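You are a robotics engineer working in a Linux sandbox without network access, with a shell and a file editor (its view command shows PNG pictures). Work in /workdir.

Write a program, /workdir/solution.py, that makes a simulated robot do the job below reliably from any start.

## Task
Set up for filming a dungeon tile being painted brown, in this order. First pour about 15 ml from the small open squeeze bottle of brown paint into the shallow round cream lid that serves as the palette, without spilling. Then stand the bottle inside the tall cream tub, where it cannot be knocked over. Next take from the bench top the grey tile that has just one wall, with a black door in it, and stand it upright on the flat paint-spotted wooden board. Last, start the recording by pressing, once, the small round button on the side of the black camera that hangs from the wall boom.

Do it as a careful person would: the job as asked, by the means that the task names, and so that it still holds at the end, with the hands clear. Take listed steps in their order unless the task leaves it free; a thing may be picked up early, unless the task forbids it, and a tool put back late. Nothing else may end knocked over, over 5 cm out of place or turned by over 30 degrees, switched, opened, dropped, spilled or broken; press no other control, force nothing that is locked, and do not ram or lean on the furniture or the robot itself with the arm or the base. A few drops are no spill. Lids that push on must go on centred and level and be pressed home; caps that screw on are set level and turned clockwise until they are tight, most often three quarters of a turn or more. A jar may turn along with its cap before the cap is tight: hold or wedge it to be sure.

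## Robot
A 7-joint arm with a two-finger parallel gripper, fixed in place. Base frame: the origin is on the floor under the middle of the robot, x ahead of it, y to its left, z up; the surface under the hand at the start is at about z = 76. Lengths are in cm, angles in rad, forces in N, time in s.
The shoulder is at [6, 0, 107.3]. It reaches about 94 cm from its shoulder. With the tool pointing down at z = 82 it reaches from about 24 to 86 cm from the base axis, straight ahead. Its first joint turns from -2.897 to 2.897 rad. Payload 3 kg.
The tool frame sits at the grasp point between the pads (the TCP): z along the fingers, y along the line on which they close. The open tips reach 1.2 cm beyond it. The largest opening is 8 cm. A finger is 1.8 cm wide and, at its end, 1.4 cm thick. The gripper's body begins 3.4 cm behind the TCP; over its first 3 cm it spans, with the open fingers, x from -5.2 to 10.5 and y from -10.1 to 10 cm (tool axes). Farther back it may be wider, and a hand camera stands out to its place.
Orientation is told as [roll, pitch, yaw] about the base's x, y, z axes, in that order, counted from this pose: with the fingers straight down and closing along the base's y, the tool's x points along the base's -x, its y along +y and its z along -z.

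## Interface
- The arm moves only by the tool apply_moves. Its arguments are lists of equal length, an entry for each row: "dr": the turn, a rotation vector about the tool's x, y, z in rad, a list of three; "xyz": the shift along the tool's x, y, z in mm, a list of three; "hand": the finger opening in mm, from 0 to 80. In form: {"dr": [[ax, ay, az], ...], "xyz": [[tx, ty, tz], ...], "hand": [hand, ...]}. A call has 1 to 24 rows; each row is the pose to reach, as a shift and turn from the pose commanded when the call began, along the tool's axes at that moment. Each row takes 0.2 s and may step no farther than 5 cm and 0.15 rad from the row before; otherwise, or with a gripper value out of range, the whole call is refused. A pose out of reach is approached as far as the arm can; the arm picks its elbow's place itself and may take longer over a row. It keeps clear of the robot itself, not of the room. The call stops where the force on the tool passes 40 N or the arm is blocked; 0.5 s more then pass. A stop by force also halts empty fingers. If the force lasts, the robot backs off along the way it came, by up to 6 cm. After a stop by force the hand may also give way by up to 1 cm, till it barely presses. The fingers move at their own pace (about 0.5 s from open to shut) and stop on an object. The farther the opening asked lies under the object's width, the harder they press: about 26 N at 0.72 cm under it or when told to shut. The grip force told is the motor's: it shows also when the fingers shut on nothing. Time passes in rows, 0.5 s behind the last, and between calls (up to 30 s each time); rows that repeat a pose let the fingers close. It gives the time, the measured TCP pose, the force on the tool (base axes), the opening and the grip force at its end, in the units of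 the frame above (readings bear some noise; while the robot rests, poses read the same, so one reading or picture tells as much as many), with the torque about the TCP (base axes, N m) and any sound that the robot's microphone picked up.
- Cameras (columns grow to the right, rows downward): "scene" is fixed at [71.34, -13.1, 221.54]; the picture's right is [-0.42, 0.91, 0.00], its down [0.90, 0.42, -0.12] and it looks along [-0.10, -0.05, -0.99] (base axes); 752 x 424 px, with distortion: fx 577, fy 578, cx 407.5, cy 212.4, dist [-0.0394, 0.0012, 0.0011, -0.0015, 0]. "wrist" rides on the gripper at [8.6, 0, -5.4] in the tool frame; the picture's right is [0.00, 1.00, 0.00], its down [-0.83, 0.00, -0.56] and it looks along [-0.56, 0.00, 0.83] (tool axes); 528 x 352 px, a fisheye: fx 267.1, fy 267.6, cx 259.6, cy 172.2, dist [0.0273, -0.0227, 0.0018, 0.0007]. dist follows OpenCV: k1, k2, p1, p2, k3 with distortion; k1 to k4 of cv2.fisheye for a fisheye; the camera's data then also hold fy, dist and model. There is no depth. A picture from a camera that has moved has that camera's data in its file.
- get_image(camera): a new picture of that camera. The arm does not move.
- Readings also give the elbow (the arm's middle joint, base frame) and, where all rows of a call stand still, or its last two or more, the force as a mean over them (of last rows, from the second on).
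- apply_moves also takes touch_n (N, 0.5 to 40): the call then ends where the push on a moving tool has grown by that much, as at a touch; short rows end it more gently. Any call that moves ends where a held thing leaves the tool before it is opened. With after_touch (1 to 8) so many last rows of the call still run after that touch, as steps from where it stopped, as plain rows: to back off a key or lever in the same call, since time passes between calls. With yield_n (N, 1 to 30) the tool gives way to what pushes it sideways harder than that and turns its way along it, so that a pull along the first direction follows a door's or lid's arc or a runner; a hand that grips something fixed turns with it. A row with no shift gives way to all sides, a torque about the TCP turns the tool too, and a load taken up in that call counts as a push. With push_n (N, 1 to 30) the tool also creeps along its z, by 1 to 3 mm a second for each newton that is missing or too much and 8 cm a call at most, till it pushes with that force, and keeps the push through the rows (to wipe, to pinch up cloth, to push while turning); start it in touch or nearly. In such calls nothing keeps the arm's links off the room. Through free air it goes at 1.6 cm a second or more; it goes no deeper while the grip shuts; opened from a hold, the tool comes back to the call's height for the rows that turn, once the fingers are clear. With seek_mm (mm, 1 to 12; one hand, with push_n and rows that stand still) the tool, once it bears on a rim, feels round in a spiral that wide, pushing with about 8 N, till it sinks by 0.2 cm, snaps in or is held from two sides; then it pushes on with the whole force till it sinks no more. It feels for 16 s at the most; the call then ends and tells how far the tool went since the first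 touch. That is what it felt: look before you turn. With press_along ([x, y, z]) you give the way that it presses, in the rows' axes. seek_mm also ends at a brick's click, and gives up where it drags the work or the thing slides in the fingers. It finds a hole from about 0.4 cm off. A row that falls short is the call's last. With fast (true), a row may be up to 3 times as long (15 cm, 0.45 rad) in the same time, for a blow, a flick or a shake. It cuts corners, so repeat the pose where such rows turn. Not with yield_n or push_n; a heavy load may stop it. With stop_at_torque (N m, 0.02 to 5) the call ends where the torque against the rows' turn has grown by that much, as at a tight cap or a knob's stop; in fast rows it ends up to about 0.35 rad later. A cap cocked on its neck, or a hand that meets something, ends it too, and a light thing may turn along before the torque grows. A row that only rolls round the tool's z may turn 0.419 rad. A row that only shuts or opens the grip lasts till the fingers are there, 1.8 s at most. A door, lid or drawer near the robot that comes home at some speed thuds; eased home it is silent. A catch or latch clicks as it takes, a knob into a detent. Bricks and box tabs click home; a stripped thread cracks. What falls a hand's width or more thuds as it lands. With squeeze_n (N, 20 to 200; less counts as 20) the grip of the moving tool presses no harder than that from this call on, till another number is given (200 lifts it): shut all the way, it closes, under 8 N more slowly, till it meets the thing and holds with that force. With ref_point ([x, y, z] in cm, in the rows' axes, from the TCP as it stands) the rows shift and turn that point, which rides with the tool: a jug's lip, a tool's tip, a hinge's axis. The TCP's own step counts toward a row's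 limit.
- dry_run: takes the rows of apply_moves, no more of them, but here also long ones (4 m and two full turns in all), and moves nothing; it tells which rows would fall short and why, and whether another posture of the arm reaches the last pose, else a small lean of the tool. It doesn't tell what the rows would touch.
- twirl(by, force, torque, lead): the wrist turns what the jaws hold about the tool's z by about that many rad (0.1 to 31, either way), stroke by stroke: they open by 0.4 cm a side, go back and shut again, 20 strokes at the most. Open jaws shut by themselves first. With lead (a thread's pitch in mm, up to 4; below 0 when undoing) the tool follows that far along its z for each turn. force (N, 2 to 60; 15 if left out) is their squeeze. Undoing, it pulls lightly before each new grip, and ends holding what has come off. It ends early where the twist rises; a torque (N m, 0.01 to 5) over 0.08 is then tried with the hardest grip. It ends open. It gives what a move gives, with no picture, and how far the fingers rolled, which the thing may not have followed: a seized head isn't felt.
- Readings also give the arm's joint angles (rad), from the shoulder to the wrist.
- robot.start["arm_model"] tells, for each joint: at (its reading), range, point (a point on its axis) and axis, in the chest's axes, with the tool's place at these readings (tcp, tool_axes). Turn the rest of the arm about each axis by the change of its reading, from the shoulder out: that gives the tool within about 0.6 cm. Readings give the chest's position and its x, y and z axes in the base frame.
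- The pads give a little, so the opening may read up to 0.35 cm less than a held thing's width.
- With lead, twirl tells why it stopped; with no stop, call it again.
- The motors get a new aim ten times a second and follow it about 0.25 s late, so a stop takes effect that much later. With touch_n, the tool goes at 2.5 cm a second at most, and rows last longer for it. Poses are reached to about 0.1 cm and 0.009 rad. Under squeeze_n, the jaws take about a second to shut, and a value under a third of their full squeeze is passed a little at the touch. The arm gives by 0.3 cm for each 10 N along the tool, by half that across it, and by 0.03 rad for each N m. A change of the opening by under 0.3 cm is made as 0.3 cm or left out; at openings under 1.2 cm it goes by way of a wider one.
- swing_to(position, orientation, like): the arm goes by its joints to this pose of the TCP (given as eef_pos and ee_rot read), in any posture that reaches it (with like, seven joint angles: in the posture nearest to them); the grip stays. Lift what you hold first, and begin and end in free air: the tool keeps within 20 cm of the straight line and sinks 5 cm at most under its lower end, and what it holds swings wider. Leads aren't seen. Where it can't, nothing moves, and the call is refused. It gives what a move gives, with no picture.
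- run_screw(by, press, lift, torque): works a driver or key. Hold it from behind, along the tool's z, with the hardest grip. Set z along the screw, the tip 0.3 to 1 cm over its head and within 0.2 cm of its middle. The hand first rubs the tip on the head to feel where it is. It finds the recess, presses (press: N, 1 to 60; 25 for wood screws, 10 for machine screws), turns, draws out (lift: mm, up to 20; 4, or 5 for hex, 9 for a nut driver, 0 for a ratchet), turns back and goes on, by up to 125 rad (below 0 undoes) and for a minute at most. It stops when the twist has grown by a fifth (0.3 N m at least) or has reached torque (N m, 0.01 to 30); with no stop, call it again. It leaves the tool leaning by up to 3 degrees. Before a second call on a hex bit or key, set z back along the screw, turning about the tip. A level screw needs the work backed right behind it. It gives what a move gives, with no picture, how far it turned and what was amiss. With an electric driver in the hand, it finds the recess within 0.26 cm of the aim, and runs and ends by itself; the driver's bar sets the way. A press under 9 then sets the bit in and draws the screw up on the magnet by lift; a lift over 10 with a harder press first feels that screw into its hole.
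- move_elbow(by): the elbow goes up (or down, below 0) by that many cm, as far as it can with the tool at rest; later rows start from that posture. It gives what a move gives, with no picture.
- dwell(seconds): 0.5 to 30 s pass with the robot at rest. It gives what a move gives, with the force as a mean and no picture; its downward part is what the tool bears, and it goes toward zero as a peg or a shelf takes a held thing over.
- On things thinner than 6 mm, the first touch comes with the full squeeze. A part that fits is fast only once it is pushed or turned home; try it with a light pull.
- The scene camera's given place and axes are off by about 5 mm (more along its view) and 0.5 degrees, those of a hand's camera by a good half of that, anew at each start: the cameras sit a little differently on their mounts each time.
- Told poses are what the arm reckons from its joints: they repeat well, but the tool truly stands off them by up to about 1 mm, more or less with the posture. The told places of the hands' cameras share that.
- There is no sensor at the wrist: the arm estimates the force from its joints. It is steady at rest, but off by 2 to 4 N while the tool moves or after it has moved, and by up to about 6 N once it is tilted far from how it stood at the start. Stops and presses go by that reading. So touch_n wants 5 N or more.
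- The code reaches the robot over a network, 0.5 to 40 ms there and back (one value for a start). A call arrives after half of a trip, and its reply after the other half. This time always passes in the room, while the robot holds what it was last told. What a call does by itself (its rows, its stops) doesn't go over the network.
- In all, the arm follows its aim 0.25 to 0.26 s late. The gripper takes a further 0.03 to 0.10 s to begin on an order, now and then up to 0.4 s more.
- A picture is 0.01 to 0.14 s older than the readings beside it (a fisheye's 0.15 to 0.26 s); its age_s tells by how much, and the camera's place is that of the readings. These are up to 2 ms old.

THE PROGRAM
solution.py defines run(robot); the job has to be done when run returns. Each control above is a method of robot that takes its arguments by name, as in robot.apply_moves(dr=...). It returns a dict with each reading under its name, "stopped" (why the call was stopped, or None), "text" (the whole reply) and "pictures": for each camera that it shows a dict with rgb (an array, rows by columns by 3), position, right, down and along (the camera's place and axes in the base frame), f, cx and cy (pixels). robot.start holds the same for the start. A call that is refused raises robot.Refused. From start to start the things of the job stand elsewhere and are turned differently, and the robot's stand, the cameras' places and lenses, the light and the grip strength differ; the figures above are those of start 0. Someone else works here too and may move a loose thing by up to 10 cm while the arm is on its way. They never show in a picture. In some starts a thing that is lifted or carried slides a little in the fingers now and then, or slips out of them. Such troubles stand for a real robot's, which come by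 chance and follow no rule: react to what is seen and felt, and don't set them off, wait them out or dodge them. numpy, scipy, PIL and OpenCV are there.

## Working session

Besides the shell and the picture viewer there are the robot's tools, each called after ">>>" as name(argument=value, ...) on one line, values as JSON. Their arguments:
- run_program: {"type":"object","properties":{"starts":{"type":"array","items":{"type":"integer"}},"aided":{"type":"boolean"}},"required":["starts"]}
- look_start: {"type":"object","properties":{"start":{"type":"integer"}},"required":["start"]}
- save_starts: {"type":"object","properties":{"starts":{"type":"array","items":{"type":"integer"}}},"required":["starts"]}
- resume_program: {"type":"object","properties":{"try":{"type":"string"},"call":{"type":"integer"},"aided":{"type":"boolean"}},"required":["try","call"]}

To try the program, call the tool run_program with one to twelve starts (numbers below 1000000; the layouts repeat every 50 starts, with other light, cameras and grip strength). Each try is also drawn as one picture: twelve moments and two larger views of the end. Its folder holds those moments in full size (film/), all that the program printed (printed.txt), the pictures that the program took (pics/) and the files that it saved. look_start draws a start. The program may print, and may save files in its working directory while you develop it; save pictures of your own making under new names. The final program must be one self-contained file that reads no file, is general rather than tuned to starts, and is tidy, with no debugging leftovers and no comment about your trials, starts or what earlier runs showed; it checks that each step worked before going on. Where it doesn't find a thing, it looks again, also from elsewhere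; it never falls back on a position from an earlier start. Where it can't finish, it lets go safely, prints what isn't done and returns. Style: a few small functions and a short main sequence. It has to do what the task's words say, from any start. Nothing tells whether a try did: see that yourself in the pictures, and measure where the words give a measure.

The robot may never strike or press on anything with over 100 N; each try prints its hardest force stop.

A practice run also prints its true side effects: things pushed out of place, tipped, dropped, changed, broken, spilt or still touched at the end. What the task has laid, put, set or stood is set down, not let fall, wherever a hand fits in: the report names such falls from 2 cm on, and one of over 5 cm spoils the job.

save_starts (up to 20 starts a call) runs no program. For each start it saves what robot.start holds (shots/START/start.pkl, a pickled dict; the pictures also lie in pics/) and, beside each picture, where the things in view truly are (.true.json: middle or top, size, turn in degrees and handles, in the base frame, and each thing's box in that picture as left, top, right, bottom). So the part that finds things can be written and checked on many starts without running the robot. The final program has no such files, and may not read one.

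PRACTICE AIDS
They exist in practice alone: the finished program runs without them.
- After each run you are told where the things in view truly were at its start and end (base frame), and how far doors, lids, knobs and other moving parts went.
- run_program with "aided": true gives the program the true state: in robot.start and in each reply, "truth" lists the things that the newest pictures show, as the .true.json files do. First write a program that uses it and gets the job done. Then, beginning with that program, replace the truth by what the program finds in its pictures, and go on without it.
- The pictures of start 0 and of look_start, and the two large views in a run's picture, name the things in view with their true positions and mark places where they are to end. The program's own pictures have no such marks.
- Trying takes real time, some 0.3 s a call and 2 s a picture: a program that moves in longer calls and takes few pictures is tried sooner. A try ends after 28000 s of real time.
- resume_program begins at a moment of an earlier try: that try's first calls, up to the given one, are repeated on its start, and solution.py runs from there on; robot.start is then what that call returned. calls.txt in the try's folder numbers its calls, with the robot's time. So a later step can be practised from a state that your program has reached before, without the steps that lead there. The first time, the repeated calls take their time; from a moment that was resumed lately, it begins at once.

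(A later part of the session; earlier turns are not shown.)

>>> run_program(starts=[1,2,5,6,7,12,13,20,23,27,35,39], aided=true)

```text
start 1: the program crashed; ended at 2 s after 2 calls; force stops 0; side effects: none; picture: runs/012_start1/film.png
truly, at the start (base frame, cm): earth stone paint bottle middle [10.1, 69.7, 81.1], turned 148.0 degrees; palette lid middle [39.1, 77.2, 76.9], turned 34.0 degrees; cream mixing tub middle [22.5, 89.6, 80.0], turned -22.0 degrees; single doorway tile middle [0.4, 62.9, 78.9], turned -25.0 degrees; drying board middle [35.2, 56.3, 76.3], turned 168.0 degrees; overhead camera middle [44.0, 64.6, 102.7], turned to -35.0 degrees (shut -35.0, open 35.0)
truly, at the end (base frame, cm): earth stone paint bottle middle [10.1, 69.7, 81.1], turned 148.0 degrees; palette lid middle [39.1, 77.2, 76.9], turned 34.0 degrees; cream mixing tub middle [22.5, 89.6, 80.0], turned -22.0 degrees; single doorway tile middle [0.4, 62.9, 78.9], turned -25.0 degrees; drying board middle [35.2, 56.3, 76.3], turned 168.0 degrees
truly, parts that move: overhead camera turns from -35 (shut) to 35 (open) degrees: -35 at the start, -35 to -35 on the way, -35 at the end
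Traceback (most recent call last):
  File "solution.py", line 548, in run
    q=np.array([az+d,-0.85,0,2.3,0,1.45,1.4*d]); arm.swing(q); snap('s','scene'); snap('w')
                                                 ~~~~~~~~~^^^
  File "solution.py", line 472, in swing
    self.now = self.robot.swing_to(position=pose[:3, 3].tolist(), orientation=angles.tolist(),
               ~~~~~~~~~~~~~~~~~~~^^^^^^^^^^^^^^^^^^^^^^^^^^^^^^^^^^^^^^^^^^^^^^^^^^^^^^^^^^^^
Refused: it found no way there; nothing moved

start 2: the program crashed; ended at 2 s after 2 calls; force stops 0; side effects: none; picture: runs/012_start2/film.png
truly, at the start (base frame, cm): earth stone paint bottle middle [21.8, 59.2, 81.1], turned -163.0 degrees; palette lid middle [60.0, 29.7, 76.9], turned 122.0 degrees; cream mixing tub middle [46.0, 74.0, 80.0], turned -64.0 degrees; single doorway tile middle [19.6, 66.4, 78.9], turned 127.0 degrees; drying board middle [33.1, 52.9, 76.3], turned -161.0 degrees; overhead camera middle [41.5, 35.8, 102.7], turned to -35.0 degrees (shut -35.0, open 35.0)
truly, at the end (base frame, cm): earth stone paint bottle middle [21.8, 59.2, 81.1], turned -163.0 degrees; palette lid middle [60.0, 29.7, 76.9], turned 122.0 degrees; cream mixing tub middle [46.0, 74.0, 80.0], turned -64.0 degrees; single doorway tile middle [19.6, 66.4, 78.9], turned 127.0 degrees; drying board middle [33.1, 52.9, 76.3], turned -161.0 degrees; overhead camera middle [41.5, 35.8, 102.7], turned to -35.0 degrees (shut -35.0, open 35.0)
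truly, parts that move: overhead camera turns from -35 (shut) to 35 (open) degrees: -35 at the start, -35 to -35 on the way, -35 at the end
Traceback (most recent call last):
  File "solution.py", line 548, in run
    q=np.array([az+d,-0.85,0,2.3,0,1.45,1.4*d]); arm.swing(q); snap('s','scene'); snap('w')
                                                 ~~~~~~~~~^^^
  File "solution.py", line 472, in swing
    self.now = self.robot.swing_to(position=pose[:3, 3].tolist(), orientation=angles.tolist(),
               ~~~~~~~~~~~~~~~~~~~^^^^^^^^^^^^^^^^^^^^^^^^^^^^^^^^^^^^^^^^^^^^^^^^^^^^^^^^^^^^
Refused: it found no way there; nothing moved

start 5: the program ran to its end; ended at 22 s after 19 calls; force stops 0; side effects: none; picture: runs/012_start5/film.png
truly, at the start (base frame, cm): earth stone paint bottle middle [41.6, 67.0, 81.1], turned -133.0 degrees; palette lid middle [45.5, 24.1, 76.9], turned 4.0 degrees; cream mixing tub middle [58.2, 69.9, 80.0], turned -120.0 degrees; single doorway tile middle [33.6, 75.3, 78.9], turned 110.0 degrees; drying board middle [31.6, 36.4, 76.3], turned -98.0 degrees; overhead camera middle [48.5, 28.7, 102.7], turned to -35.0 degrees (shut -35.0, open 35.0)
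truly, at the end (base frame, cm): earth stone paint bottle middle [41.6, 67.0, 81.1], turned -133.0 degrees; palette lid middle [45.5, 24.1, 76.9], turned 4.0 degrees; cream mixing tub middle [58.2, 69.9, 80.0], turned -120.0 degrees; single doorway tile middle [33.6, 75.3, 78.9], turned 110.0 degrees; drying board middle [31.6, 36.4, 76.3], turned -98.0 degrees; overhead camera middle [48.5, 28.7, 102.7], turned to -35.0 degrees (shut -35.0, open 35.0); used paper towel middle [52.0, 8.1, 76.4], its own corners [[55.8, 17.5, 76.9], [42.2, 7.6, 76.0], [48.3, -1.3, 76.4], [61.8, 8.6, 76.3]], 100% lying open; corner doorway tile middle [57.1, 29.9, 78.9], turned -155.0 degrees; fine paint brush middle [63.5, 19.7, 76.3], turned 131.0 degrees; castle grey paint bottle cap middle [73.5, 17.7, 87.5], turned -105.0 degrees; castle grey paint bottle middle [73.5, 17.7, 81.2], turned -105.0 degrees; rinse water cup middle [64.1, 44.8, 81.0], turned -45.0 degrees; tripod camera shutter key middle [85.4, 12.3, 89.1], slid to -0.0 (shut 0.0, open 0.2); tripod camera middle [85.9, 13.3, 82.5], turned -45.0 degrees; tripod camera record key middle [88.3, 14.3, 89.1], slid to -0.0 (shut 0.0, open 0.2)
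truly, parts that move: overhead camera turns from -35 (shut) to 35 (open) degrees: -35 at the start, -35 to -35 on the way, -35 at the end; camera boom turns from -12 (shut) to 75 (open) degrees: -12 at the start, -12 to -12 on the way, -12 at the end; tripod camera shutter key slides from 0 (shut) to 2 (open) mm: -0 at the start, -0 to -0 on the way, -0 at the end; tripod camera record key slides from 0 (shut) to 2 (open) mm: -0 at the start, -0 to -0 on the way, -0 at the end
no clear way for the arm

start 6: the program ran to its end; ended at 35 s after 30 calls; force stops 0; side effects: none; picture: runs/012_start6/film.png
truly, at the start (base frame, cm): earth stone paint bottle middle [41.9, 81.0, 81.1], turned 51.0 degrees; palette lid middle [58.4, 38.6, 76.9], turned -33.0 degrees; cream mixing tub middle [29.1, 84.5, 80.0], turned -162.0 degrees; single doorway tile middle [31.9, 71.6, 78.9], turned 158.0 degrees; drying board middle [27.2, 50.8, 76.3], turned 121.0 degrees; overhead camera record key middle [51.1, 56.3, 103.5], slid to -0.0 (shut 0.0, open 0.2); overhead camera middle [54.0, 54.6, 102.7], turned to -35.0 degrees (shut -35.0, open 35.0)
truly, at the end (base frame, cm): earth stone paint bottle middle [41.9, 81.0, 81.1], turned 51.0 degrees; palette lid middle [58.4, 38.6, 76.9], turned -33.0 degrees; cream mixing tub middle [29.1, 84.5, 80.0], turned -162.0 degrees; single doorway tile middle [31.9, 71.6, 78.9], turned 158.0 degrees; drying board middle [27.2, 50.8, 76.3], turned 121.0 degrees; overhead camera record key middle [51.1, 56.3, 103.5], slid to -0.0 (shut 0.0, open 0.2); overhead camera middle [54.0, 54.6, 102.7], turned to -35.0 degrees (shut -35.0, open 35.0); corner doorway tile middle [59.2, 61.5, 78.9], turned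 -110.0 degrees; rinse water cup middle [53.6, 77.0, 81.0], turned 0.0 degrees; earth stone paint bottle cap middle [25.0, 70.0, 77.9], turned 0.0 degrees; fine paint brush middle [71.0, 58.8, 76.3], turned 176.0 degrees; camera boom middle [55.8, 82.1, 142.0], turned to -12.0 degrees (shut -12.0, open 75.0)
truly, parts that move: overhead camera record key slides from 0 (shut) to 2 (open) mm: -0 at the start, -0 to -0 on the way, -0 at the end; overhead camera turns from -35 (shut) to 35 (open) degrees: -35 at the start, -35 to -35 on the way, -35 at the end; camera boom turns from -12 (shut) to 75 (open) degrees: -12 at the start, -12 to -12 on the way, -12 at the end

start 7: the program ran to its end; ended at 36 s after 31 calls; force stops 0; side effects: none; picture: runs/012_start7/film.png
truly, at the start (base frame, cm): earth stone paint bottle middle [62.8, 28.4, 81.1], turned -149.0 degrees; palette lid middle [66.8, 4.2, 76.9], turned 166.0 degrees; cream mixing tub middle [74.1, 31.8, 80.0], turned -137.0 degrees; single doorway tile middle [52.7, 26.9, 78.9], turned -47.0 degrees; drying board middle [51.9, 11.7, 76.3], turned 152.0 degrees; overhead camera record key middle [75.9, 10.7, 103.5], slid to -0.0 (shut 0.0, open 0.2); overhead camera middle [76.8, 7.5, 102.7], turned to -35.0 degrees (shut -35.0, open 35.0)
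truly, at the end (base frame, cm): earth stone paint bottle middle [62.8, 28.4, 81.1], turned -149.0 degrees; palette lid middle [66.8, 4.2, 76.9], turned 166.0 degrees; cream mixing tub middle [74.1, 31.8, 80.0], turned -137.0 degrees; drying board middle [51.9, 11.7, 76.3], turned 152.0 degrees; overhead camera record key middle [75.9, 10.7, 103.5], slid to -0.0 (shut 0.0, open 0.2); overhead camera middle [76.8, 7.5, 102.7], turned to -35.0 degrees (shut -35.0, open 35.0); corner doorway tile middle [85.3, 8.7, 78.9], turned -155.0 degrees; rinse water cup middle [92.3, 23.6, 81.0], turned -45.0 degrees; earth stone paint bottle cap middle [67.2, 38.9, 77.9], turned -45.0 degrees; fine paint brush middle [91.8, -1.6, 76.3], turned 131.0 degrees; camera boom middle [97.5, 25.6, 142.0], turned to -12.0 degrees (shut -12.0, open 75.0)
truly, parts that move: overhead camera record key slides from 0 (shut) to 2 (open) mm: -0 at the start, -0 to -0 on the way, -0 at the end; overhead camera turns from -35 (shut) to 35 (open) degrees: -35 at the start, -35 to -35 on the way, -35 at the end; camera boom turns from -12 (shut) to 75 (open) degrees: -12 at the start, -12 to -12 on the way, -12 at the end

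start 12: the program crashed; ended at 2 s after 2 calls; force stops 0; side effects: none; picture: runs/012_start12/film.png
truly, at the start (base frame, cm): earth stone paint bottle middle [63.3, -6.6, 81.1], turned 60.0 degrees; palette lid middle [70.7, -34.6, 76.9], turned -130.0 degrees; cream mixing tub middle [91.9, 2.3, 80.0], turned -94.0 degrees; single doorway tile middle [61.6, 25.5, 78.9], turned -124.0 degrees; drying board middle [42.3, 7.2, 76.3], turned -173.0 degrees; overhead camera record key middle [56.3, -21.1, 103.5], slid to -0.0 (shut 0.0, open 0.2); overhead camera middle [54.6, -24.0, 102.7], turned to -35.0 degrees (shut -35.0, open 35.0); camera boom middle [82.1, -25.8, 142.0], turned to -12.0 degrees (shut -12.0, open 75.0)
truly, at the end (base frame, cm): earth stone paint bottle middle [63.3, -6.6, 81.1], turned 60.0 degrees; palette lid middle [70.7, -34.6, 76.9], turned -130.0 degrees; cream mixing tub middle [91.9, 2.3, 80.0], turned -94.0 degrees; single doorway tile middle [61.6, 25.5, 78.9], turned -124.0 degrees; drying board middle [42.3, 7.2, 76.3], turned -173.0 degrees; overhead camera middle [54.6, -24.0, 102.7], turned to -35.0 degrees (shut -35.0, open 35.0)
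truly, parts that move: overhead camera record key slides from 0 (shut) to 2 (open) mm: -0 at the start, -0 to -0 on the way, -0 at the end; overhead camera turns from -35 (shut) to 35 (open) degrees: -35 at the start, -35 to -35 on the way, -35 at the end; camera boom turns from -12 (shut) to 75 (open) degrees: -12 at the start, -12 to -12 on the way, -12 at the end
Traceback (most recent call last):
  File "solution.py", line 548, in run
    q=np.array([az+d,-0.85,0,2.3,0,1.45,1.4*d]); arm.swing(q); snap('s','scene'); snap('w')
                                                 ~~~~~~~~~^^^
  File "solution.py", line 472, in swing
    self.now = self.robot.swing_to(position=pose[:3, 3].tolist(), orientation=angles.tolist(),
               ~~~~~~~~~~~~~~~~~~~^^^^^^^^^^^^^^^^^^^^^^^^^^^^^^^^^^^^^^^^^^^^^^^^^^^^^^^^^^^^
Refused: it found no way there; nothing moved

start 13: the program ran to its end; ended at 27 s after 27 calls; force stops 0; side effects: none; picture: runs/012_start13/film.png
truly, at the start (base frame, cm): earth stone paint bottle middle [82.0, 26.5, 81.1], turned 33.0 degrees; palette lid middle [68.7, 1.7, 76.9], turned 30.0 degrees; cream mixing tub middle [68.1, 43.5, 80.0], turned -55.0 degrees; single doorway tile middle [48.4, 42.1, 78.9], turned -132.0 degrees; drying board middle [52.1, 17.0, 76.3], turned 128.0 degrees; overhead camera middle [73.3, 4.0, 102.7], turned to -35.0 degrees (shut -35.0, open 35.0)
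truly, at the end (base frame, cm): earth stone paint bottle middle [82.0, 26.5, 81.1], turned 33.0 degrees; palette lid middle [68.7, 1.7, 76.9], turned 30.0 degrees; cream mixing tub middle [68.1, 43.5, 80.0], turned -55.0 degrees; drying board middle [52.1, 17.0, 76.3], turned 128.0 degrees; overhead camera record key middle [72.4, 7.2, 103.5], slid to -0.0 (shut 0.0, open 0.2); overhead camera middle [73.3, 4.0, 102.7], turned to -35.0 degrees (shut -35.0, open 35.0); corner doorway tile middle [81.8, 5.2, 78.9], turned -155.0 degrees; rinse water cup middle [88.8, 20.1, 81.0], turned -45.0 degrees; fine paint brush middle [88.2, -5.1, 76.3], turned 131.0 degrees; camera boom middle [93.9, 22.1, 142.0], turned to -12.0 degrees (shut -12.0, open 75.0)
truly, parts that move: overhead camera turns from -35 (shut) to 35 (open) degrees: -35 at the start, -35 to -35 on the way, -35 at the end; camera boom turns from -12 (shut) to 75 (open) degrees: -12 at the start, -12 to -12 on the way, -12 at the end; overhead camera record key slides from 0 (shut) to 2 (open) mm: -0 at the start, -0 to -0 on the way, -0 at the end

start 20: the program ran to its end; ended at 6 s after 7 calls; force stops 0; side effects: none; picture: runs/012_start20/film.png
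truly, at the start (base frame, cm): earth stone paint bottle middle [65.2, 39.2, 81.1], turned -33.0 degrees; palette lid middle [44.3, 23.7, 76.9], turned -177.0 degrees; cream mixing tub middle [83.7, 27.0, 80.0], turned 173.0 degrees; single doorway tile middle [57.9, 24.1, 78.9], turned 141.0 degrees; drying board middle [34.4, 41.2, 76.3], turned 88.0 degrees; overhead camera record key middle [46.3, 8.9, 103.5], slid to -0.0 (shut 0.0, open 0.2); overhead camera middle [44.6, 6.0, 102.7], turned to -35.0 degrees (shut -35.0, open 35.0); camera boom middle [72.1, 4.2, 142.0], turned to -12.0 degrees (shut -12.0, open 75.0)
truly, at the end (base frame, cm): earth stone paint bottle middle [65.2, 39.2, 81.1], turned -33.0 degrees; palette lid middle [44.3, 23.7, 76.9], turned -177.0 degrees; cream mixing tub middle [83.7, 27.0, 80.0], turned 173.0 degrees; single doorway tile middle [57.9, 24.1, 78.9], turned 141.0 degrees; drying board middle [34.4, 41.2, 76.3], turned 88.0 degrees; overhead camera middle [44.6, 6.0, 102.7], turned to -35.0 degrees (shut -35.0, open 35.0); camera boom middle [72.1, 4.2, 142.0], turned to -12.0 degrees (shut -12.0, open 75.0); coiled steel cable middle [30.2, -42.0, 105.7]
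truly, parts that move: overhead camera record key slides from 0 (shut) to 2 (open) mm: -0 at the start, -0 to -0 on the way, -0 at the end; overhead camera turns from -35 (shut) to 35 (open) degrees: -35 at the start, -35 to -35 on the way, -35 at the end; camera boom turns from -12 (shut) to 75 (open) degrees: -12 at the start, -12 to -12 on the way, -12 at the end
no clear way for the arm

start 23: the program ran to its end; ended at 25 s after 24 calls; force stops 0; side effects: none; picture: runs/012_start23/film.png
truly, at the start (base frame, cm): earth stone paint bottle middle [79.5, 26.5, 81.1], turned -171.0 degrees; palette lid middle [71.6, -5.8, 76.9], turned 4.0 degrees; cream mixing tub middle [61.3, 33.0, 80.0], turned -48.0 degrees; single doorway tile middle [76.9, 16.4, 78.9], turned -100.0 degrees; drying board middle [64.0, 11.1, 76.3], turned -34.0 degrees; overhead camera middle [83.9, 7.5, 102.7], turned to -35.0 degrees (shut -35.0, open 35.0)
truly, at the end (base frame, cm): earth stone paint bottle middle [79.5, 26.5, 81.1], turned -171.0 degrees; palette lid middle [71.6, -5.8, 76.9], turned 4.0 degrees; cream mixing tub middle [61.3, 33.0, 80.0], turned -48.0 degrees; single doorway tile middle [76.9, 16.4, 78.9], turned -100.0 degrees; drying board middle [64.0, 11.1, 76.3], turned -34.0 degrees; overhead camera record key middle [83.0, 10.8, 103.5], slid to -0.0 (shut 0.0, open 0.2); overhead camera middle [83.9, 7.5, 102.7], turned to -35.0 degrees (shut -35.0, open 35.0); corner doorway tile middle [92.4, 8.7, 78.9], turned -155.0 degrees; rinse water cup middle [99.4, 23.7, 81.0], turned -45.0 degrees; earth stone paint bottle cap middle [74.2, 38.9, 77.9], turned -45.0 degrees; fine paint brush middle [98.9, -1.5, 76.3],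 turned 131.0 degrees
truly, parts that move: overhead camera turns from -35 (shut) to 35 (open) degrees: -35 at the start, -35 to -35 on the way, -35 at the end; overhead camera record key slides from 0 (shut) to 2 (open) mm: -0 at the start, -0 to -0 on the way, -0 at the end

start 27: the program crashed; ended at 2 s after 2 calls; force stops 0; side effects: none; picture: runs/012_start27/film.png
truly, at the start (base frame, cm): earth stone paint bottle middle [41.2, 78.4, 81.1], turned -116.0 degrees; palette lid middle [56.5, 43.6, 76.9], turned 168.0 degrees; cream mixing tub middle [30.5, 80.5, 80.0], turned -136.0 degrees; single doorway tile middle [5.4, 75.9, 78.9], turned 19.0 degrees; drying board middle [26.1, 54.0, 76.3], turned 137.0 degrees; overhead camera middle [34.4, 42.9, 102.7], turned to -35.0 degrees (shut -35.0, open 35.0)
truly, at the end (base frame, cm): earth stone paint bottle middle [41.2, 78.4, 81.1], turned -116.0 degrees; palette lid middle [56.5, 43.6, 76.9], turned 168.0 degrees; cream mixing tub middle [30.5, 80.5, 80.0], turned -136.0 degrees; single doorway tile middle [5.4, 75.9, 78.9], turned 19.0 degrees; drying board middle [26.1, 54.0, 76.3], turned 137.0 degrees; overhead camera middle [34.4, 42.9, 102.7], turned to -35.0 degrees (shut -35.0, open 35.0)
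truly, parts that move: overhead camera turns from -35 (shut) to 35 (open) degrees: -35 at the start, -35 to -35 on the way, -35 at the end
Traceback (most recent call last):
  File "solution.py", line 548, in run
    q=np.array([az+d,-0.85,0,2.3,0,1.45,1.4*d]); arm.swing(q); snap('s','scene'); snap('w')
                                                 ~~~~~~~~~^^^
  File "solution.py", line 472, in swing
    self.now = self.robot.swing_to(position=pose[:3, 3].tolist(), orientation=angles.tolist(),
               ~~~~~~~~~~~~~~~~~~~^^^^^^^^^^^^^^^^^^^^^^^^^^^^^^^^^^^^^^^^^^^^^^^^^^^^^^^^^^^^
Refused: it found no way there; nothing moved

start 35: the program ran to its end; ended at 35 s after 31 calls; force stops 0; side effects: none; picture: runs/012_start35/film.png
truly, at the start (base frame, cm): earth stone paint bottle middle [18.0, -76.1, 81.1], turned -109.0 degrees; palette lid middle [5.3, -75.4, 76.9], turned -34.0 degrees; cream mixing tub middle [33.0, -59.8, 80.0], turned 67.0 degrees; single doorway tile middle [23.8, -55.1, 78.9], turned 112.0 degrees; drying board middle [-1.1, -64.7, 76.3], turned 62.0 degrees; overhead camera record key middle [10.7, -75.9, 103.5], slid to -0.0 (shut 0.0, open 0.2)
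truly, at the end (base frame, cm): earth stone paint bottle middle [18.0, -76.1, 81.1], turned -109.0 degrees; palette lid middle [5.3, -75.4, 76.9], turned -34.0 degrees; cream mixing tub middle [33.0, -59.8, 80.0], turned 67.0 degrees; single doorway tile middle [23.8, -55.1, 78.9], turned 112.0 degrees; drying board middle [-1.1, -64.7, 76.3], turned 62.0 degrees; overhead camera record key middle [10.7, -75.9, 103.5], slid to -0.0 (shut 0.0, open 0.2); overhead camera middle [7.5, -76.8, 102.7], turned to -35.0 degrees (shut -35.0, open 35.0); corner doorway tile middle [8.7, -85.3, 78.9], turned 115.0 degrees; rinse water cup middle [23.6, -92.3, 81.0], turned -135.0 degrees; earth stone paint bottle cap middle [38.9, -67.2, 77.9], turned -135.0 degrees; fine paint brush middle [-1.6, -91.8, 76.3], turned 41.0 degrees
truly, parts that move: overhead camera record key slides from 0 (shut) to 2 (open) mm: -0 at the start, -0 to -0 on the way, -0 at the end; overhead camera turns from -35 (shut) to 35 (open) degrees: -35 at the start, -35 to -35 on the way, -35 at the end

start 39: the program ran to its end; ended at 10 s after 10 calls; force stops 0; side effects: none; picture: runs/012_start39/film.png
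truly, at the start (base frame, cm): earth stone paint bottle middle [72.2, 30.1, 81.1], turned 173.0 degrees; palette lid middle [72.4, 2.6, 76.9], turned -156.0 degrees; cream mixing tub middle [74.8, 37.5, 80.0], turned -89.0 degrees; single doorway tile middle [63.3, 52.8, 78.9], turned -150.0 degrees; drying board middle [49.0, 39.9, 76.3], turned 105.0 degrees; overhead camera middle [54.6, 16.0, 102.7], turned to -35.0 degrees (shut -35.0, open 35.0); coiled steel cable middle [40.2, -32.0, 105.7]; spare toggle switch middle [44.8, -41.5, 109.3], turned to -20.0 degrees (shut -20.0, open 20.0)
truly, at the end (base frame, cm): earth stone paint bottle middle [72.2, 30.1, 81.1], turned 173.0 degrees; palette lid middle [72.4, 2.6, 76.9], turned -156.0 degrees; cream mixing tub middle [74.8, 37.5, 80.0], turned -89.0 degrees; single doorway tile middle [63.3, 52.8, 78.9], turned -150.0 degrees; drying board middle [49.0, 39.9, 76.3], turned 105.0 degrees; overhead camera middle [54.6, 16.0, 102.7], turned to -35.0 degrees (shut -35.0, open 35.0); earth stone paint bottle cap middle [70.0, 45.0, 77.9], turned -90.0 degrees; corner doorway tile middle [61.5, 10.8, 78.9], turned 160.0 degrees; used paper towel middle [42.5, -1.0, 76.4], its own corners [[51.8, 2.9, 76.9], [35.2, 5.5, 76.0], [33.3, -5.1, 76.4], [49.8, -7.6, 76.3]], 100% lying open; rinse water cup middle [77.0, 16.4, 81.0], turned -90.0 degrees
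truly, parts that move: overhead camera turns from -35 (shut) to 35 (open) degrees: -35 at the start, -35 to -35 on the way, -35 at the end; spare toggle switch turns from -20 (shut) to 20 (open) degrees: -20 at the start, -20 to -20 on the way, -20 at the end
no clear way for the arm
```

```bash
cd /workdir && ls && wc -l src/*.py && cat src/a_geom.py src/b_sight.py
```

```text
base.py
dev_world.py
ex1.py
ex2.py
ex3.py
ex4.py
ex5.py
ex6.py
ex7.py
ex8.py
kin.py
lib.py
lst.py
m1.py
m2.py
m3.py
m4.py
m5.py
m6.py
m7.py
mont.py
pics
runs
shots
solution.py
src
start0
t1.py
t2.py
truth.py
v
vis.py
   77 src/a_geom.py
  217 src/b_sight.py
  222 src/c_arm.py
  516 total
"""Pour paint into the palette lid, stand the bottle in the tub, put the doorway
tile on the board and press the record button of the hanging camera.

Lengths are in cm, angles in rad; poses are 4 x 4 matrices in the base frame."""
from itertools import product

import cv2
import numpy as np
from scipy.sparse.csgraph import dijkstra
from scipy.spatial import cKDTree
from scipy.spatial.transform import Rotation

BENCH = 76.0
DEG = np.pi / 180
DOWN = np.diag([-1.0, 1.0, -1.0, 1.0])
RANDOM = np.random.default_rng(0)


class Trouble(Exception):
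    """A step can't be done."""


# ---------------------------------------------------------------- geometry

def shift(x=0.0, y=0.0, z=0.0):
    pose = np.eye(4)
    pose[:3, 3] = x, y, z
    return pose


def turn(axis, angle):
    pose = np.eye(4)
    i, j = {"x": (1, 2), "y": (2, 0), "z": (0, 1)}[axis]
    pose[i, i] = pose[j, j] = np.cos(angle)
    pose[j, i], pose[i, j] = np.sin(angle), -np.sin(angle)
    return pose


def standing(place, z=BENCH):
    """The pose of a thing that stands at place = (x, y, yaw)."""
    return shift(place[0], place[1], z) @ turn("z", place[2])


def leaning(heading, lean):
    """The tool, turned from straight down until its fingers lean toward heading."""
    return turn("z", heading) @ turn("y", -lean) @ DOWN


def apply(pose, points):
    return np.asarray(points, float) @ pose[:3, :3].T + pose[:3, 3]


def between(a, b, count):
    """Poses on the straight way from a (left out) to b."""
    part = np.linspace(0, 1, count + 1)[1:, None]
    spin = Rotation.from_matrix(a[:3, :3].T @ b[:3, :3]).as_rotvec()
    poses = np.tile(np.eye(4), (count, 1, 1))
    poses[:, :3, :3] = a[:3, :3] @ Rotation.from_rotvec(part * spin).as_matrix()
    poses[:, :3, 3] = a[:3, 3] + part * (b[:3, 3] - a[:3, 3])
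    return poses


def apart(a, b):
    """Distance and angle between two poses."""
    cos = (np.trace(a[:3, :3].T @ b[:3, :3]) - 1) / 2
    return np.linalg.norm(a[:3, 3] - b[:3, 3]), np.arccos(np.clip(cos, -1, 1))


def rings(*profile, count=24):
    """Points on circles about the z axis, one circle for each (radius, height)."""
    a = np.linspace(0, 2 * np.pi, count, endpoint=False)
    return np.concatenate([np.c_[r * np.cos(a), r * np.sin(a), 0 * a + z] for r, z in profile])


def box(xs, ys, zs):
    return np.array(list(product(xs, ys, zs)), float)


# ---------------------------------------------------------------- the things

def ball(centre, radius):
    return rings(*[(radius * np.sin(a), radius * np.cos(a)) for a in (0.4, 1, 1.57, 2.14, 2.74)],
                 count=10) + centre


def rod(a, b, radius, pieces):
    ends = np.linspace(a, b, pieces + 1)
    return [np.r_[ball(p, radius), ball(q, radius)] for p, q in zip(ends, ends[1:])]


# Lightness, warmth and greenness against the cutting mat (log units): middle and spread.
COLOURS = {
    "mat": ((0.05, 0, 0), (0.35, 0.04, 0.04)),
    "floor": ((0.1, 0.37, 0.18), (0.3, 0.04, 0.035)),
    "black": ((-0.85, 0.13, 0), (0.27, 0.09, 0.07)),
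    "grey": ((0.45, 0.13, 0), (0.3, 0.035, 0.035)),
    "ivory": ((0.5, 0.27, 0.09), (0.4, 0.05, 0.04)),
    "cream": ((0.4, 0.39, 0.18), (0.45, 0.06, 0.045)),
    "tan": ((0.7, 0.46, 0.05), (0.25, 0.09, 0.04)),
    "brown": ((0.1, 0.55, 0.13), (0.35, 0.11, 0.06)),
    "green": ((-0.1, -0.1, 0.5), (0.4, 0.2, 0.2)),
}
BOTTLE_HEIGHT, BOTTLE_RADIUS, MOUTH_RADIUS = 10.1, 1.6, 0.55
LID_HEIGHT, LID_RADIUS, LID_BORE, LID_FLOOR = 1.8, 2.92, 2.55, 0.2
TUB_HEIGHT, TUB_FLOOR, BOARD_HEIGHT = 8.0, 0.4, 0.6
TILE_HEIGHT, WALL_MIDDLE = 5.9, 1.85
BUTTON = np.array([-2.9, 2.3, 27.5])  # on the camera's side; it is pressed along the camera's x

# Each thing is a list of convex parts (colours, points); later parts hide earlier ones.
FLOOR_PART = ("grey", box((-2.55, 2.55), (-2.55, 2.55), (0.2, 0.85)))
WALL_PARTS = [("grey", box((1.15, 2.55), (-2.55, 2.55), (0.8, 5.8))),
              ("black", box([WALL_MIDDLE], (-1.1, 1.1), (1.3, 4.3)))]
CAMERA_BODY = apply(shift(z=26.8) @ turn("x", 17 * DEG), box((-2.7, 2.7), (-4.3, 4.0), (-1.6, 1.6)))
SHAPES = {
    "bottle": [("brown", rings((1.6, 0.1), (1.6, 8), (0.65, 9))),
               ("brown", rings((0.62, 9), (0.62, 10.1))),
               ("brown green ivory", rings((1.6, 0.5), (1.6, 4.7)))],
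    "lid": [("ivory", rings((2.92, 0), (2.92, 1.8))), ("ivory brown", rings((2.5, 1.8)))],
    "tub": [("cream", rings((3.1, 0), (3.65, 8)))],
    "board": [("tan", box(np.linspace(-7, 7, 5), np.linspace(-5.5, 5.5, 5), (0, 0.6)))],
    "tile": [FLOOR_PART] + WALL_PARTS,
    "floor tile": [FLOOR_PART],
    "corner tile": [FLOOR_PART] + [(c, apply(turn("z", a), p)) for c, p in WALL_PARTS for a in (0, np.pi / 2)],
    "camera": [("black", part) for part in
               [CAMERA_BODY, ball((-3.9, 4.9, 27.7), 1.2), ball((0, 1.1, 25), 1.2)]
               + rod((-0.3, 2.7, 30), (2.7, 5.5, 69), 1.1, 3) + rod((2.7, 5.5, 69), (12.8, 33, 74), 1.1, 2)],
}
# For a first search: the colour, (radius, height) of rings inside the thing and of rings beside it.
PROBES = {
    "bottle": ("brown", [(0.5, 5), (0.5, 6.5), (0.5, 8)], [(3.5, 6.5)]),
    "lid": ("ivory", [(2.5, 1.8), (1.8, 1)], [(4.3, 1)]),
    "tub": ("cream", [(3.2, 8), (2.5, 4), (2.5, 1)], [(6, 4)]),
    "board": ("tan", [(2.5, 0.6), (4.8, 0.6)], [(10, 0.6)]),
    "tile": ("grey", [(0.8, 0.9), (2, 0.9), (1.8, 3)], [(5, 0.9)]),
    "camera": ("black", [(1, 27), (2.2, 27)], [(7.5, 27)]),
}
ROUND = ("bottle", "lid", "tub")


# ---------------------------------------------------------------- seeing

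class View:
    """A picture, its colours measured against the mat, and the pixels that the robot hides."""

    def __init__(self, picture, robot_balls):
        self.camera, self.eye = picture, np.array(picture["position"])
        self.axes = np.array([picture["right"], picture["down"], picture["along"]])
        self.rgb = picture["rgb"].astype(np.float32)
        red, green, blue = cv2.split(np.log(cv2.GaussianBlur(self.rgb, (0, 0), 0.8) + 8))
        self.tint = np.dstack([(red + green + blue) / 3, red - blue, 2 * green - red - blue])
        self.open = np.ones(red.shape, np.float32)
        for *centre, radius in robot_balls:
            if (centre - self.eye) @ self.axes[2] > radius:
                cv2.fillConvexPoly(self.open, self.outline(ball(centre, radius * 1.1 + 0.3)), 0, shift=4)
        self.open[cv2.dilate(self.rgb.max(2), np.ones((9, 9))) < 8] = 0
        tints = cv2.blur(self.tint, (5, 5))[self.open > 0][::7]
        mat = np.median(tints[tints[:, 1] <= np.percentile(tints[:, 1], 15)], 0)
        for _ in range(3):
            mat = np.median(tints[(abs(tints - mat) < (0.5, 0.1, 0.1)).all(1)], 0)
        self.tint -= mat
        self.maps = {}

    def project(self, points):
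        x, y, z = np.moveaxis((np.asarray(points) - self.eye) @ self.axes.T, -1, 0)
        k = self.camera["dist"]
        if self.camera["model"] == "fisheye":
            side = np.hypot(x, y) + 1e-9
            angle = np.minimum(np.arctan2(side, z), 1.5)
            scale = angle * np.polyval([*k[::-1], 1], angle ** 2) / side
            u, v = x * scale, y * scale
        else:
            x, y = np.clip([x, y] / np.maximum(z, 1), -2, 2)
            rr = x * x + y * y
            scale = np.polyval([k[4], k[1], k[0], 1], rr)
            u = x * scale + 2 * k[2] * x * y + k[3] * (rr + 2 * x * x)
            v = y * scale + 2 * k[3] * x * y + k[2] * (rr + 2 * y * y)
        return np.stack([self.camera["f"] * u + self.camera["cx"],
                         self.camera["fy"] * v + self.camera["cy"]], -1).astype(np.float32)

    def outline(self, points):
        """The convex outline of points, in sixteenths of a pixel."""
        return (cv2.convexHull(self.project(points))[:, 0] * 16).round().astype(np.int32)

    def sample(self, image, points):
        """What an image of this view holds at a two-dimensional array of points (0 outside)."""
        return cv2.remap(image, self.project(points), None, cv2.INTER_LINEAR)

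    def fitness(self, colour):
        middle, spread = np.float32(COLOURS[colour])
        return np.exp(-0.5 * (((self.tint - middle) / spread) ** 2).sum(2))

    def shows(self, colours):
        """For each pixel +1 where it has one of these colours, -1 where not, 0 where hidden."""
        if colours not in self.maps:
            own = sum(self.fitness(colour) for colour in colours.split())
            other = 0.02 + (0 if "mat" in colours else self.fitness("mat"))
            self.maps[colours] = (own - other) / (own + other) * self.open
        return self.maps[colours]

    def match(self, shape, pose, rim=0):
        """How well a shape at a pose explains the picture: (evidence, area) in square cm.

        With rim, a band that wide round the shape must not have its colour."""
        outlines = [self.outline(apply(pose, points)) for _, points in shape]
        pixel = np.linalg.norm(apply(pose, shape[0][1]).mean(0) - self.eye) / self.camera["f"]
        band, corners = int(np.ceil(rim / pixel)), np.concatenate(outlines) // 16
        low = np.maximum(corners.min(0) - band - 2, 0)
        high = np.minimum(corners.max(0) + band + 3, self.open.shape[::-1])
        if (high <= low).any():
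            return np.zeros(2)
        window = np.s_[low[1]:high[1], low[0]:high[0]]
        votes, cover = np.zeros((2, *self.open[window].shape), np.float32)
        for (colours, _), outline in zip(shape, outlines):
            part = cv2.fillConvexPoly(np.zeros(votes.shape, np.uint8), outline - 16 * low, 255,
                                      cv2.LINE_AA, 4) * np.float32(1 / 255)
            votes += part * (self.shows(colours)[window] - votes)
            cover += part * (1 - cover)
        if band:
            beside = cv2.dilate(cover, np.ones((2 * band + 1,) * 2)) - cover
            votes -= beside * np.maximum(self.shows(shape[0][0])[window], 0)
        return np.array([votes.sum(), (cover * self.open[window]).sum()]) * pixel ** 2


def climb(score, start, steps, halvings):
    """Pattern search for the highest score near start."""
    best, top, steps = np.array(start, float), score(start), np.array(steps, float)
    for _ in range(halvings):
        for _ in range(12):
            before = top
            for step in np.diag(steps)[steps > 0]:
                for trial in (best + step, best - step):
                    value = score(trial)
                    if value > top:
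                        best, top = trial, value
                        break
            if top == before:
                break
        steps /= 2
    return best, top


def fit(name, views, place, any_yaw=True, halvings=4):
    """The place near this one where the thing fits best, its evidence and its quality (up to 1)."""
    def total(trial, rim=0):
        return sum(view.match(SHAPES[name], standing(trial), rim) for view in views)

    def score(trial):
        return total(trial)[0]

    steps = (0.8, 0.8, 0 if name in ROUND else 0.2)
    starts = [place]
    if any_yaw and name not in ROUND:
        starts = sorted(([*place[:2], yaw] for yaw in np.arange(0, 360, 15) * DEG), key=score)[-4:]
    place = max((climb(score, start, steps, 1) for start in starts), key=lambda found: found[1])[0]
    place, evidence = climb(score, place, np.array(steps) / 2, halvings)
    votes, area = total(place, 0.8)
    return place, evidence, votes / (area + 3)


def grid(middle, reach, cell):
    line = np.arange(-reach, reach + cell / 2, cell)
    return np.stack(np.meshgrid(middle[0] + line, middle[1] + line, [BENCH], indexing="ij"), -1)[:, :, 0]


def candidates(name, views, middle, reach, count):
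    """The places round middle that look most like the thing by colour and size."""
    colour, inside, beside = PROBES[name]
    cell = 0.5
    cells = grid(middle, reach + 10, cell)
    score = 0
    for probes, sign in ((inside, 1), (beside, -1)):
        for radius, height in probes:
            layer = sum(view.sample(view.shows(colour), cells + (0, 0, height)) for view in views)
            seen = sum(view.sample(view.open, cells + (0, 0, height)) for view in views)
            size = int(round(radius / cell))
            ring = cv2.circle(np.zeros((2 * size + 1,) * 2, np.float32), (size, size), size, 1)
            score += sign / len(probes) * cv2.filter2D(layer / (seen + 0.3), -1, ring / ring.sum())
    score[np.linalg.norm(cells[..., :2] - middle[:2], axis=2) > reach] = -9
    score[abs(np.linalg.norm(cells[..., :2], axis=2) - 68) > 38] = -9
    peaks = (score == cv2.dilate(score, np.ones((11, 11)))) & (score > 0.25)
    return cells[peaks][np.argsort(-score[peaks])[:count]] * (1, 1, 0)


def find(name, views, middle, reach, count=5):
    """Fits the thing at its likeliest places; gives (quality, place)s, the best first."""
    found = []
    for spot in candidates(name, views, middle, reach, count):
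        place, evidence, quality = fit(name, views, spot, halvings=2)
        if name == "tile":
            rival = max(fit(other, views, spot, halvings=2)[1] for other in ("floor tile", "corner tile"))
            quality = min(quality, 2 * (evidence - rival) / (abs(evidence) + 1) + 0.3)
        found.append((quality, place))
    return sorted(found, key=lambda entry: -entry[0])
```

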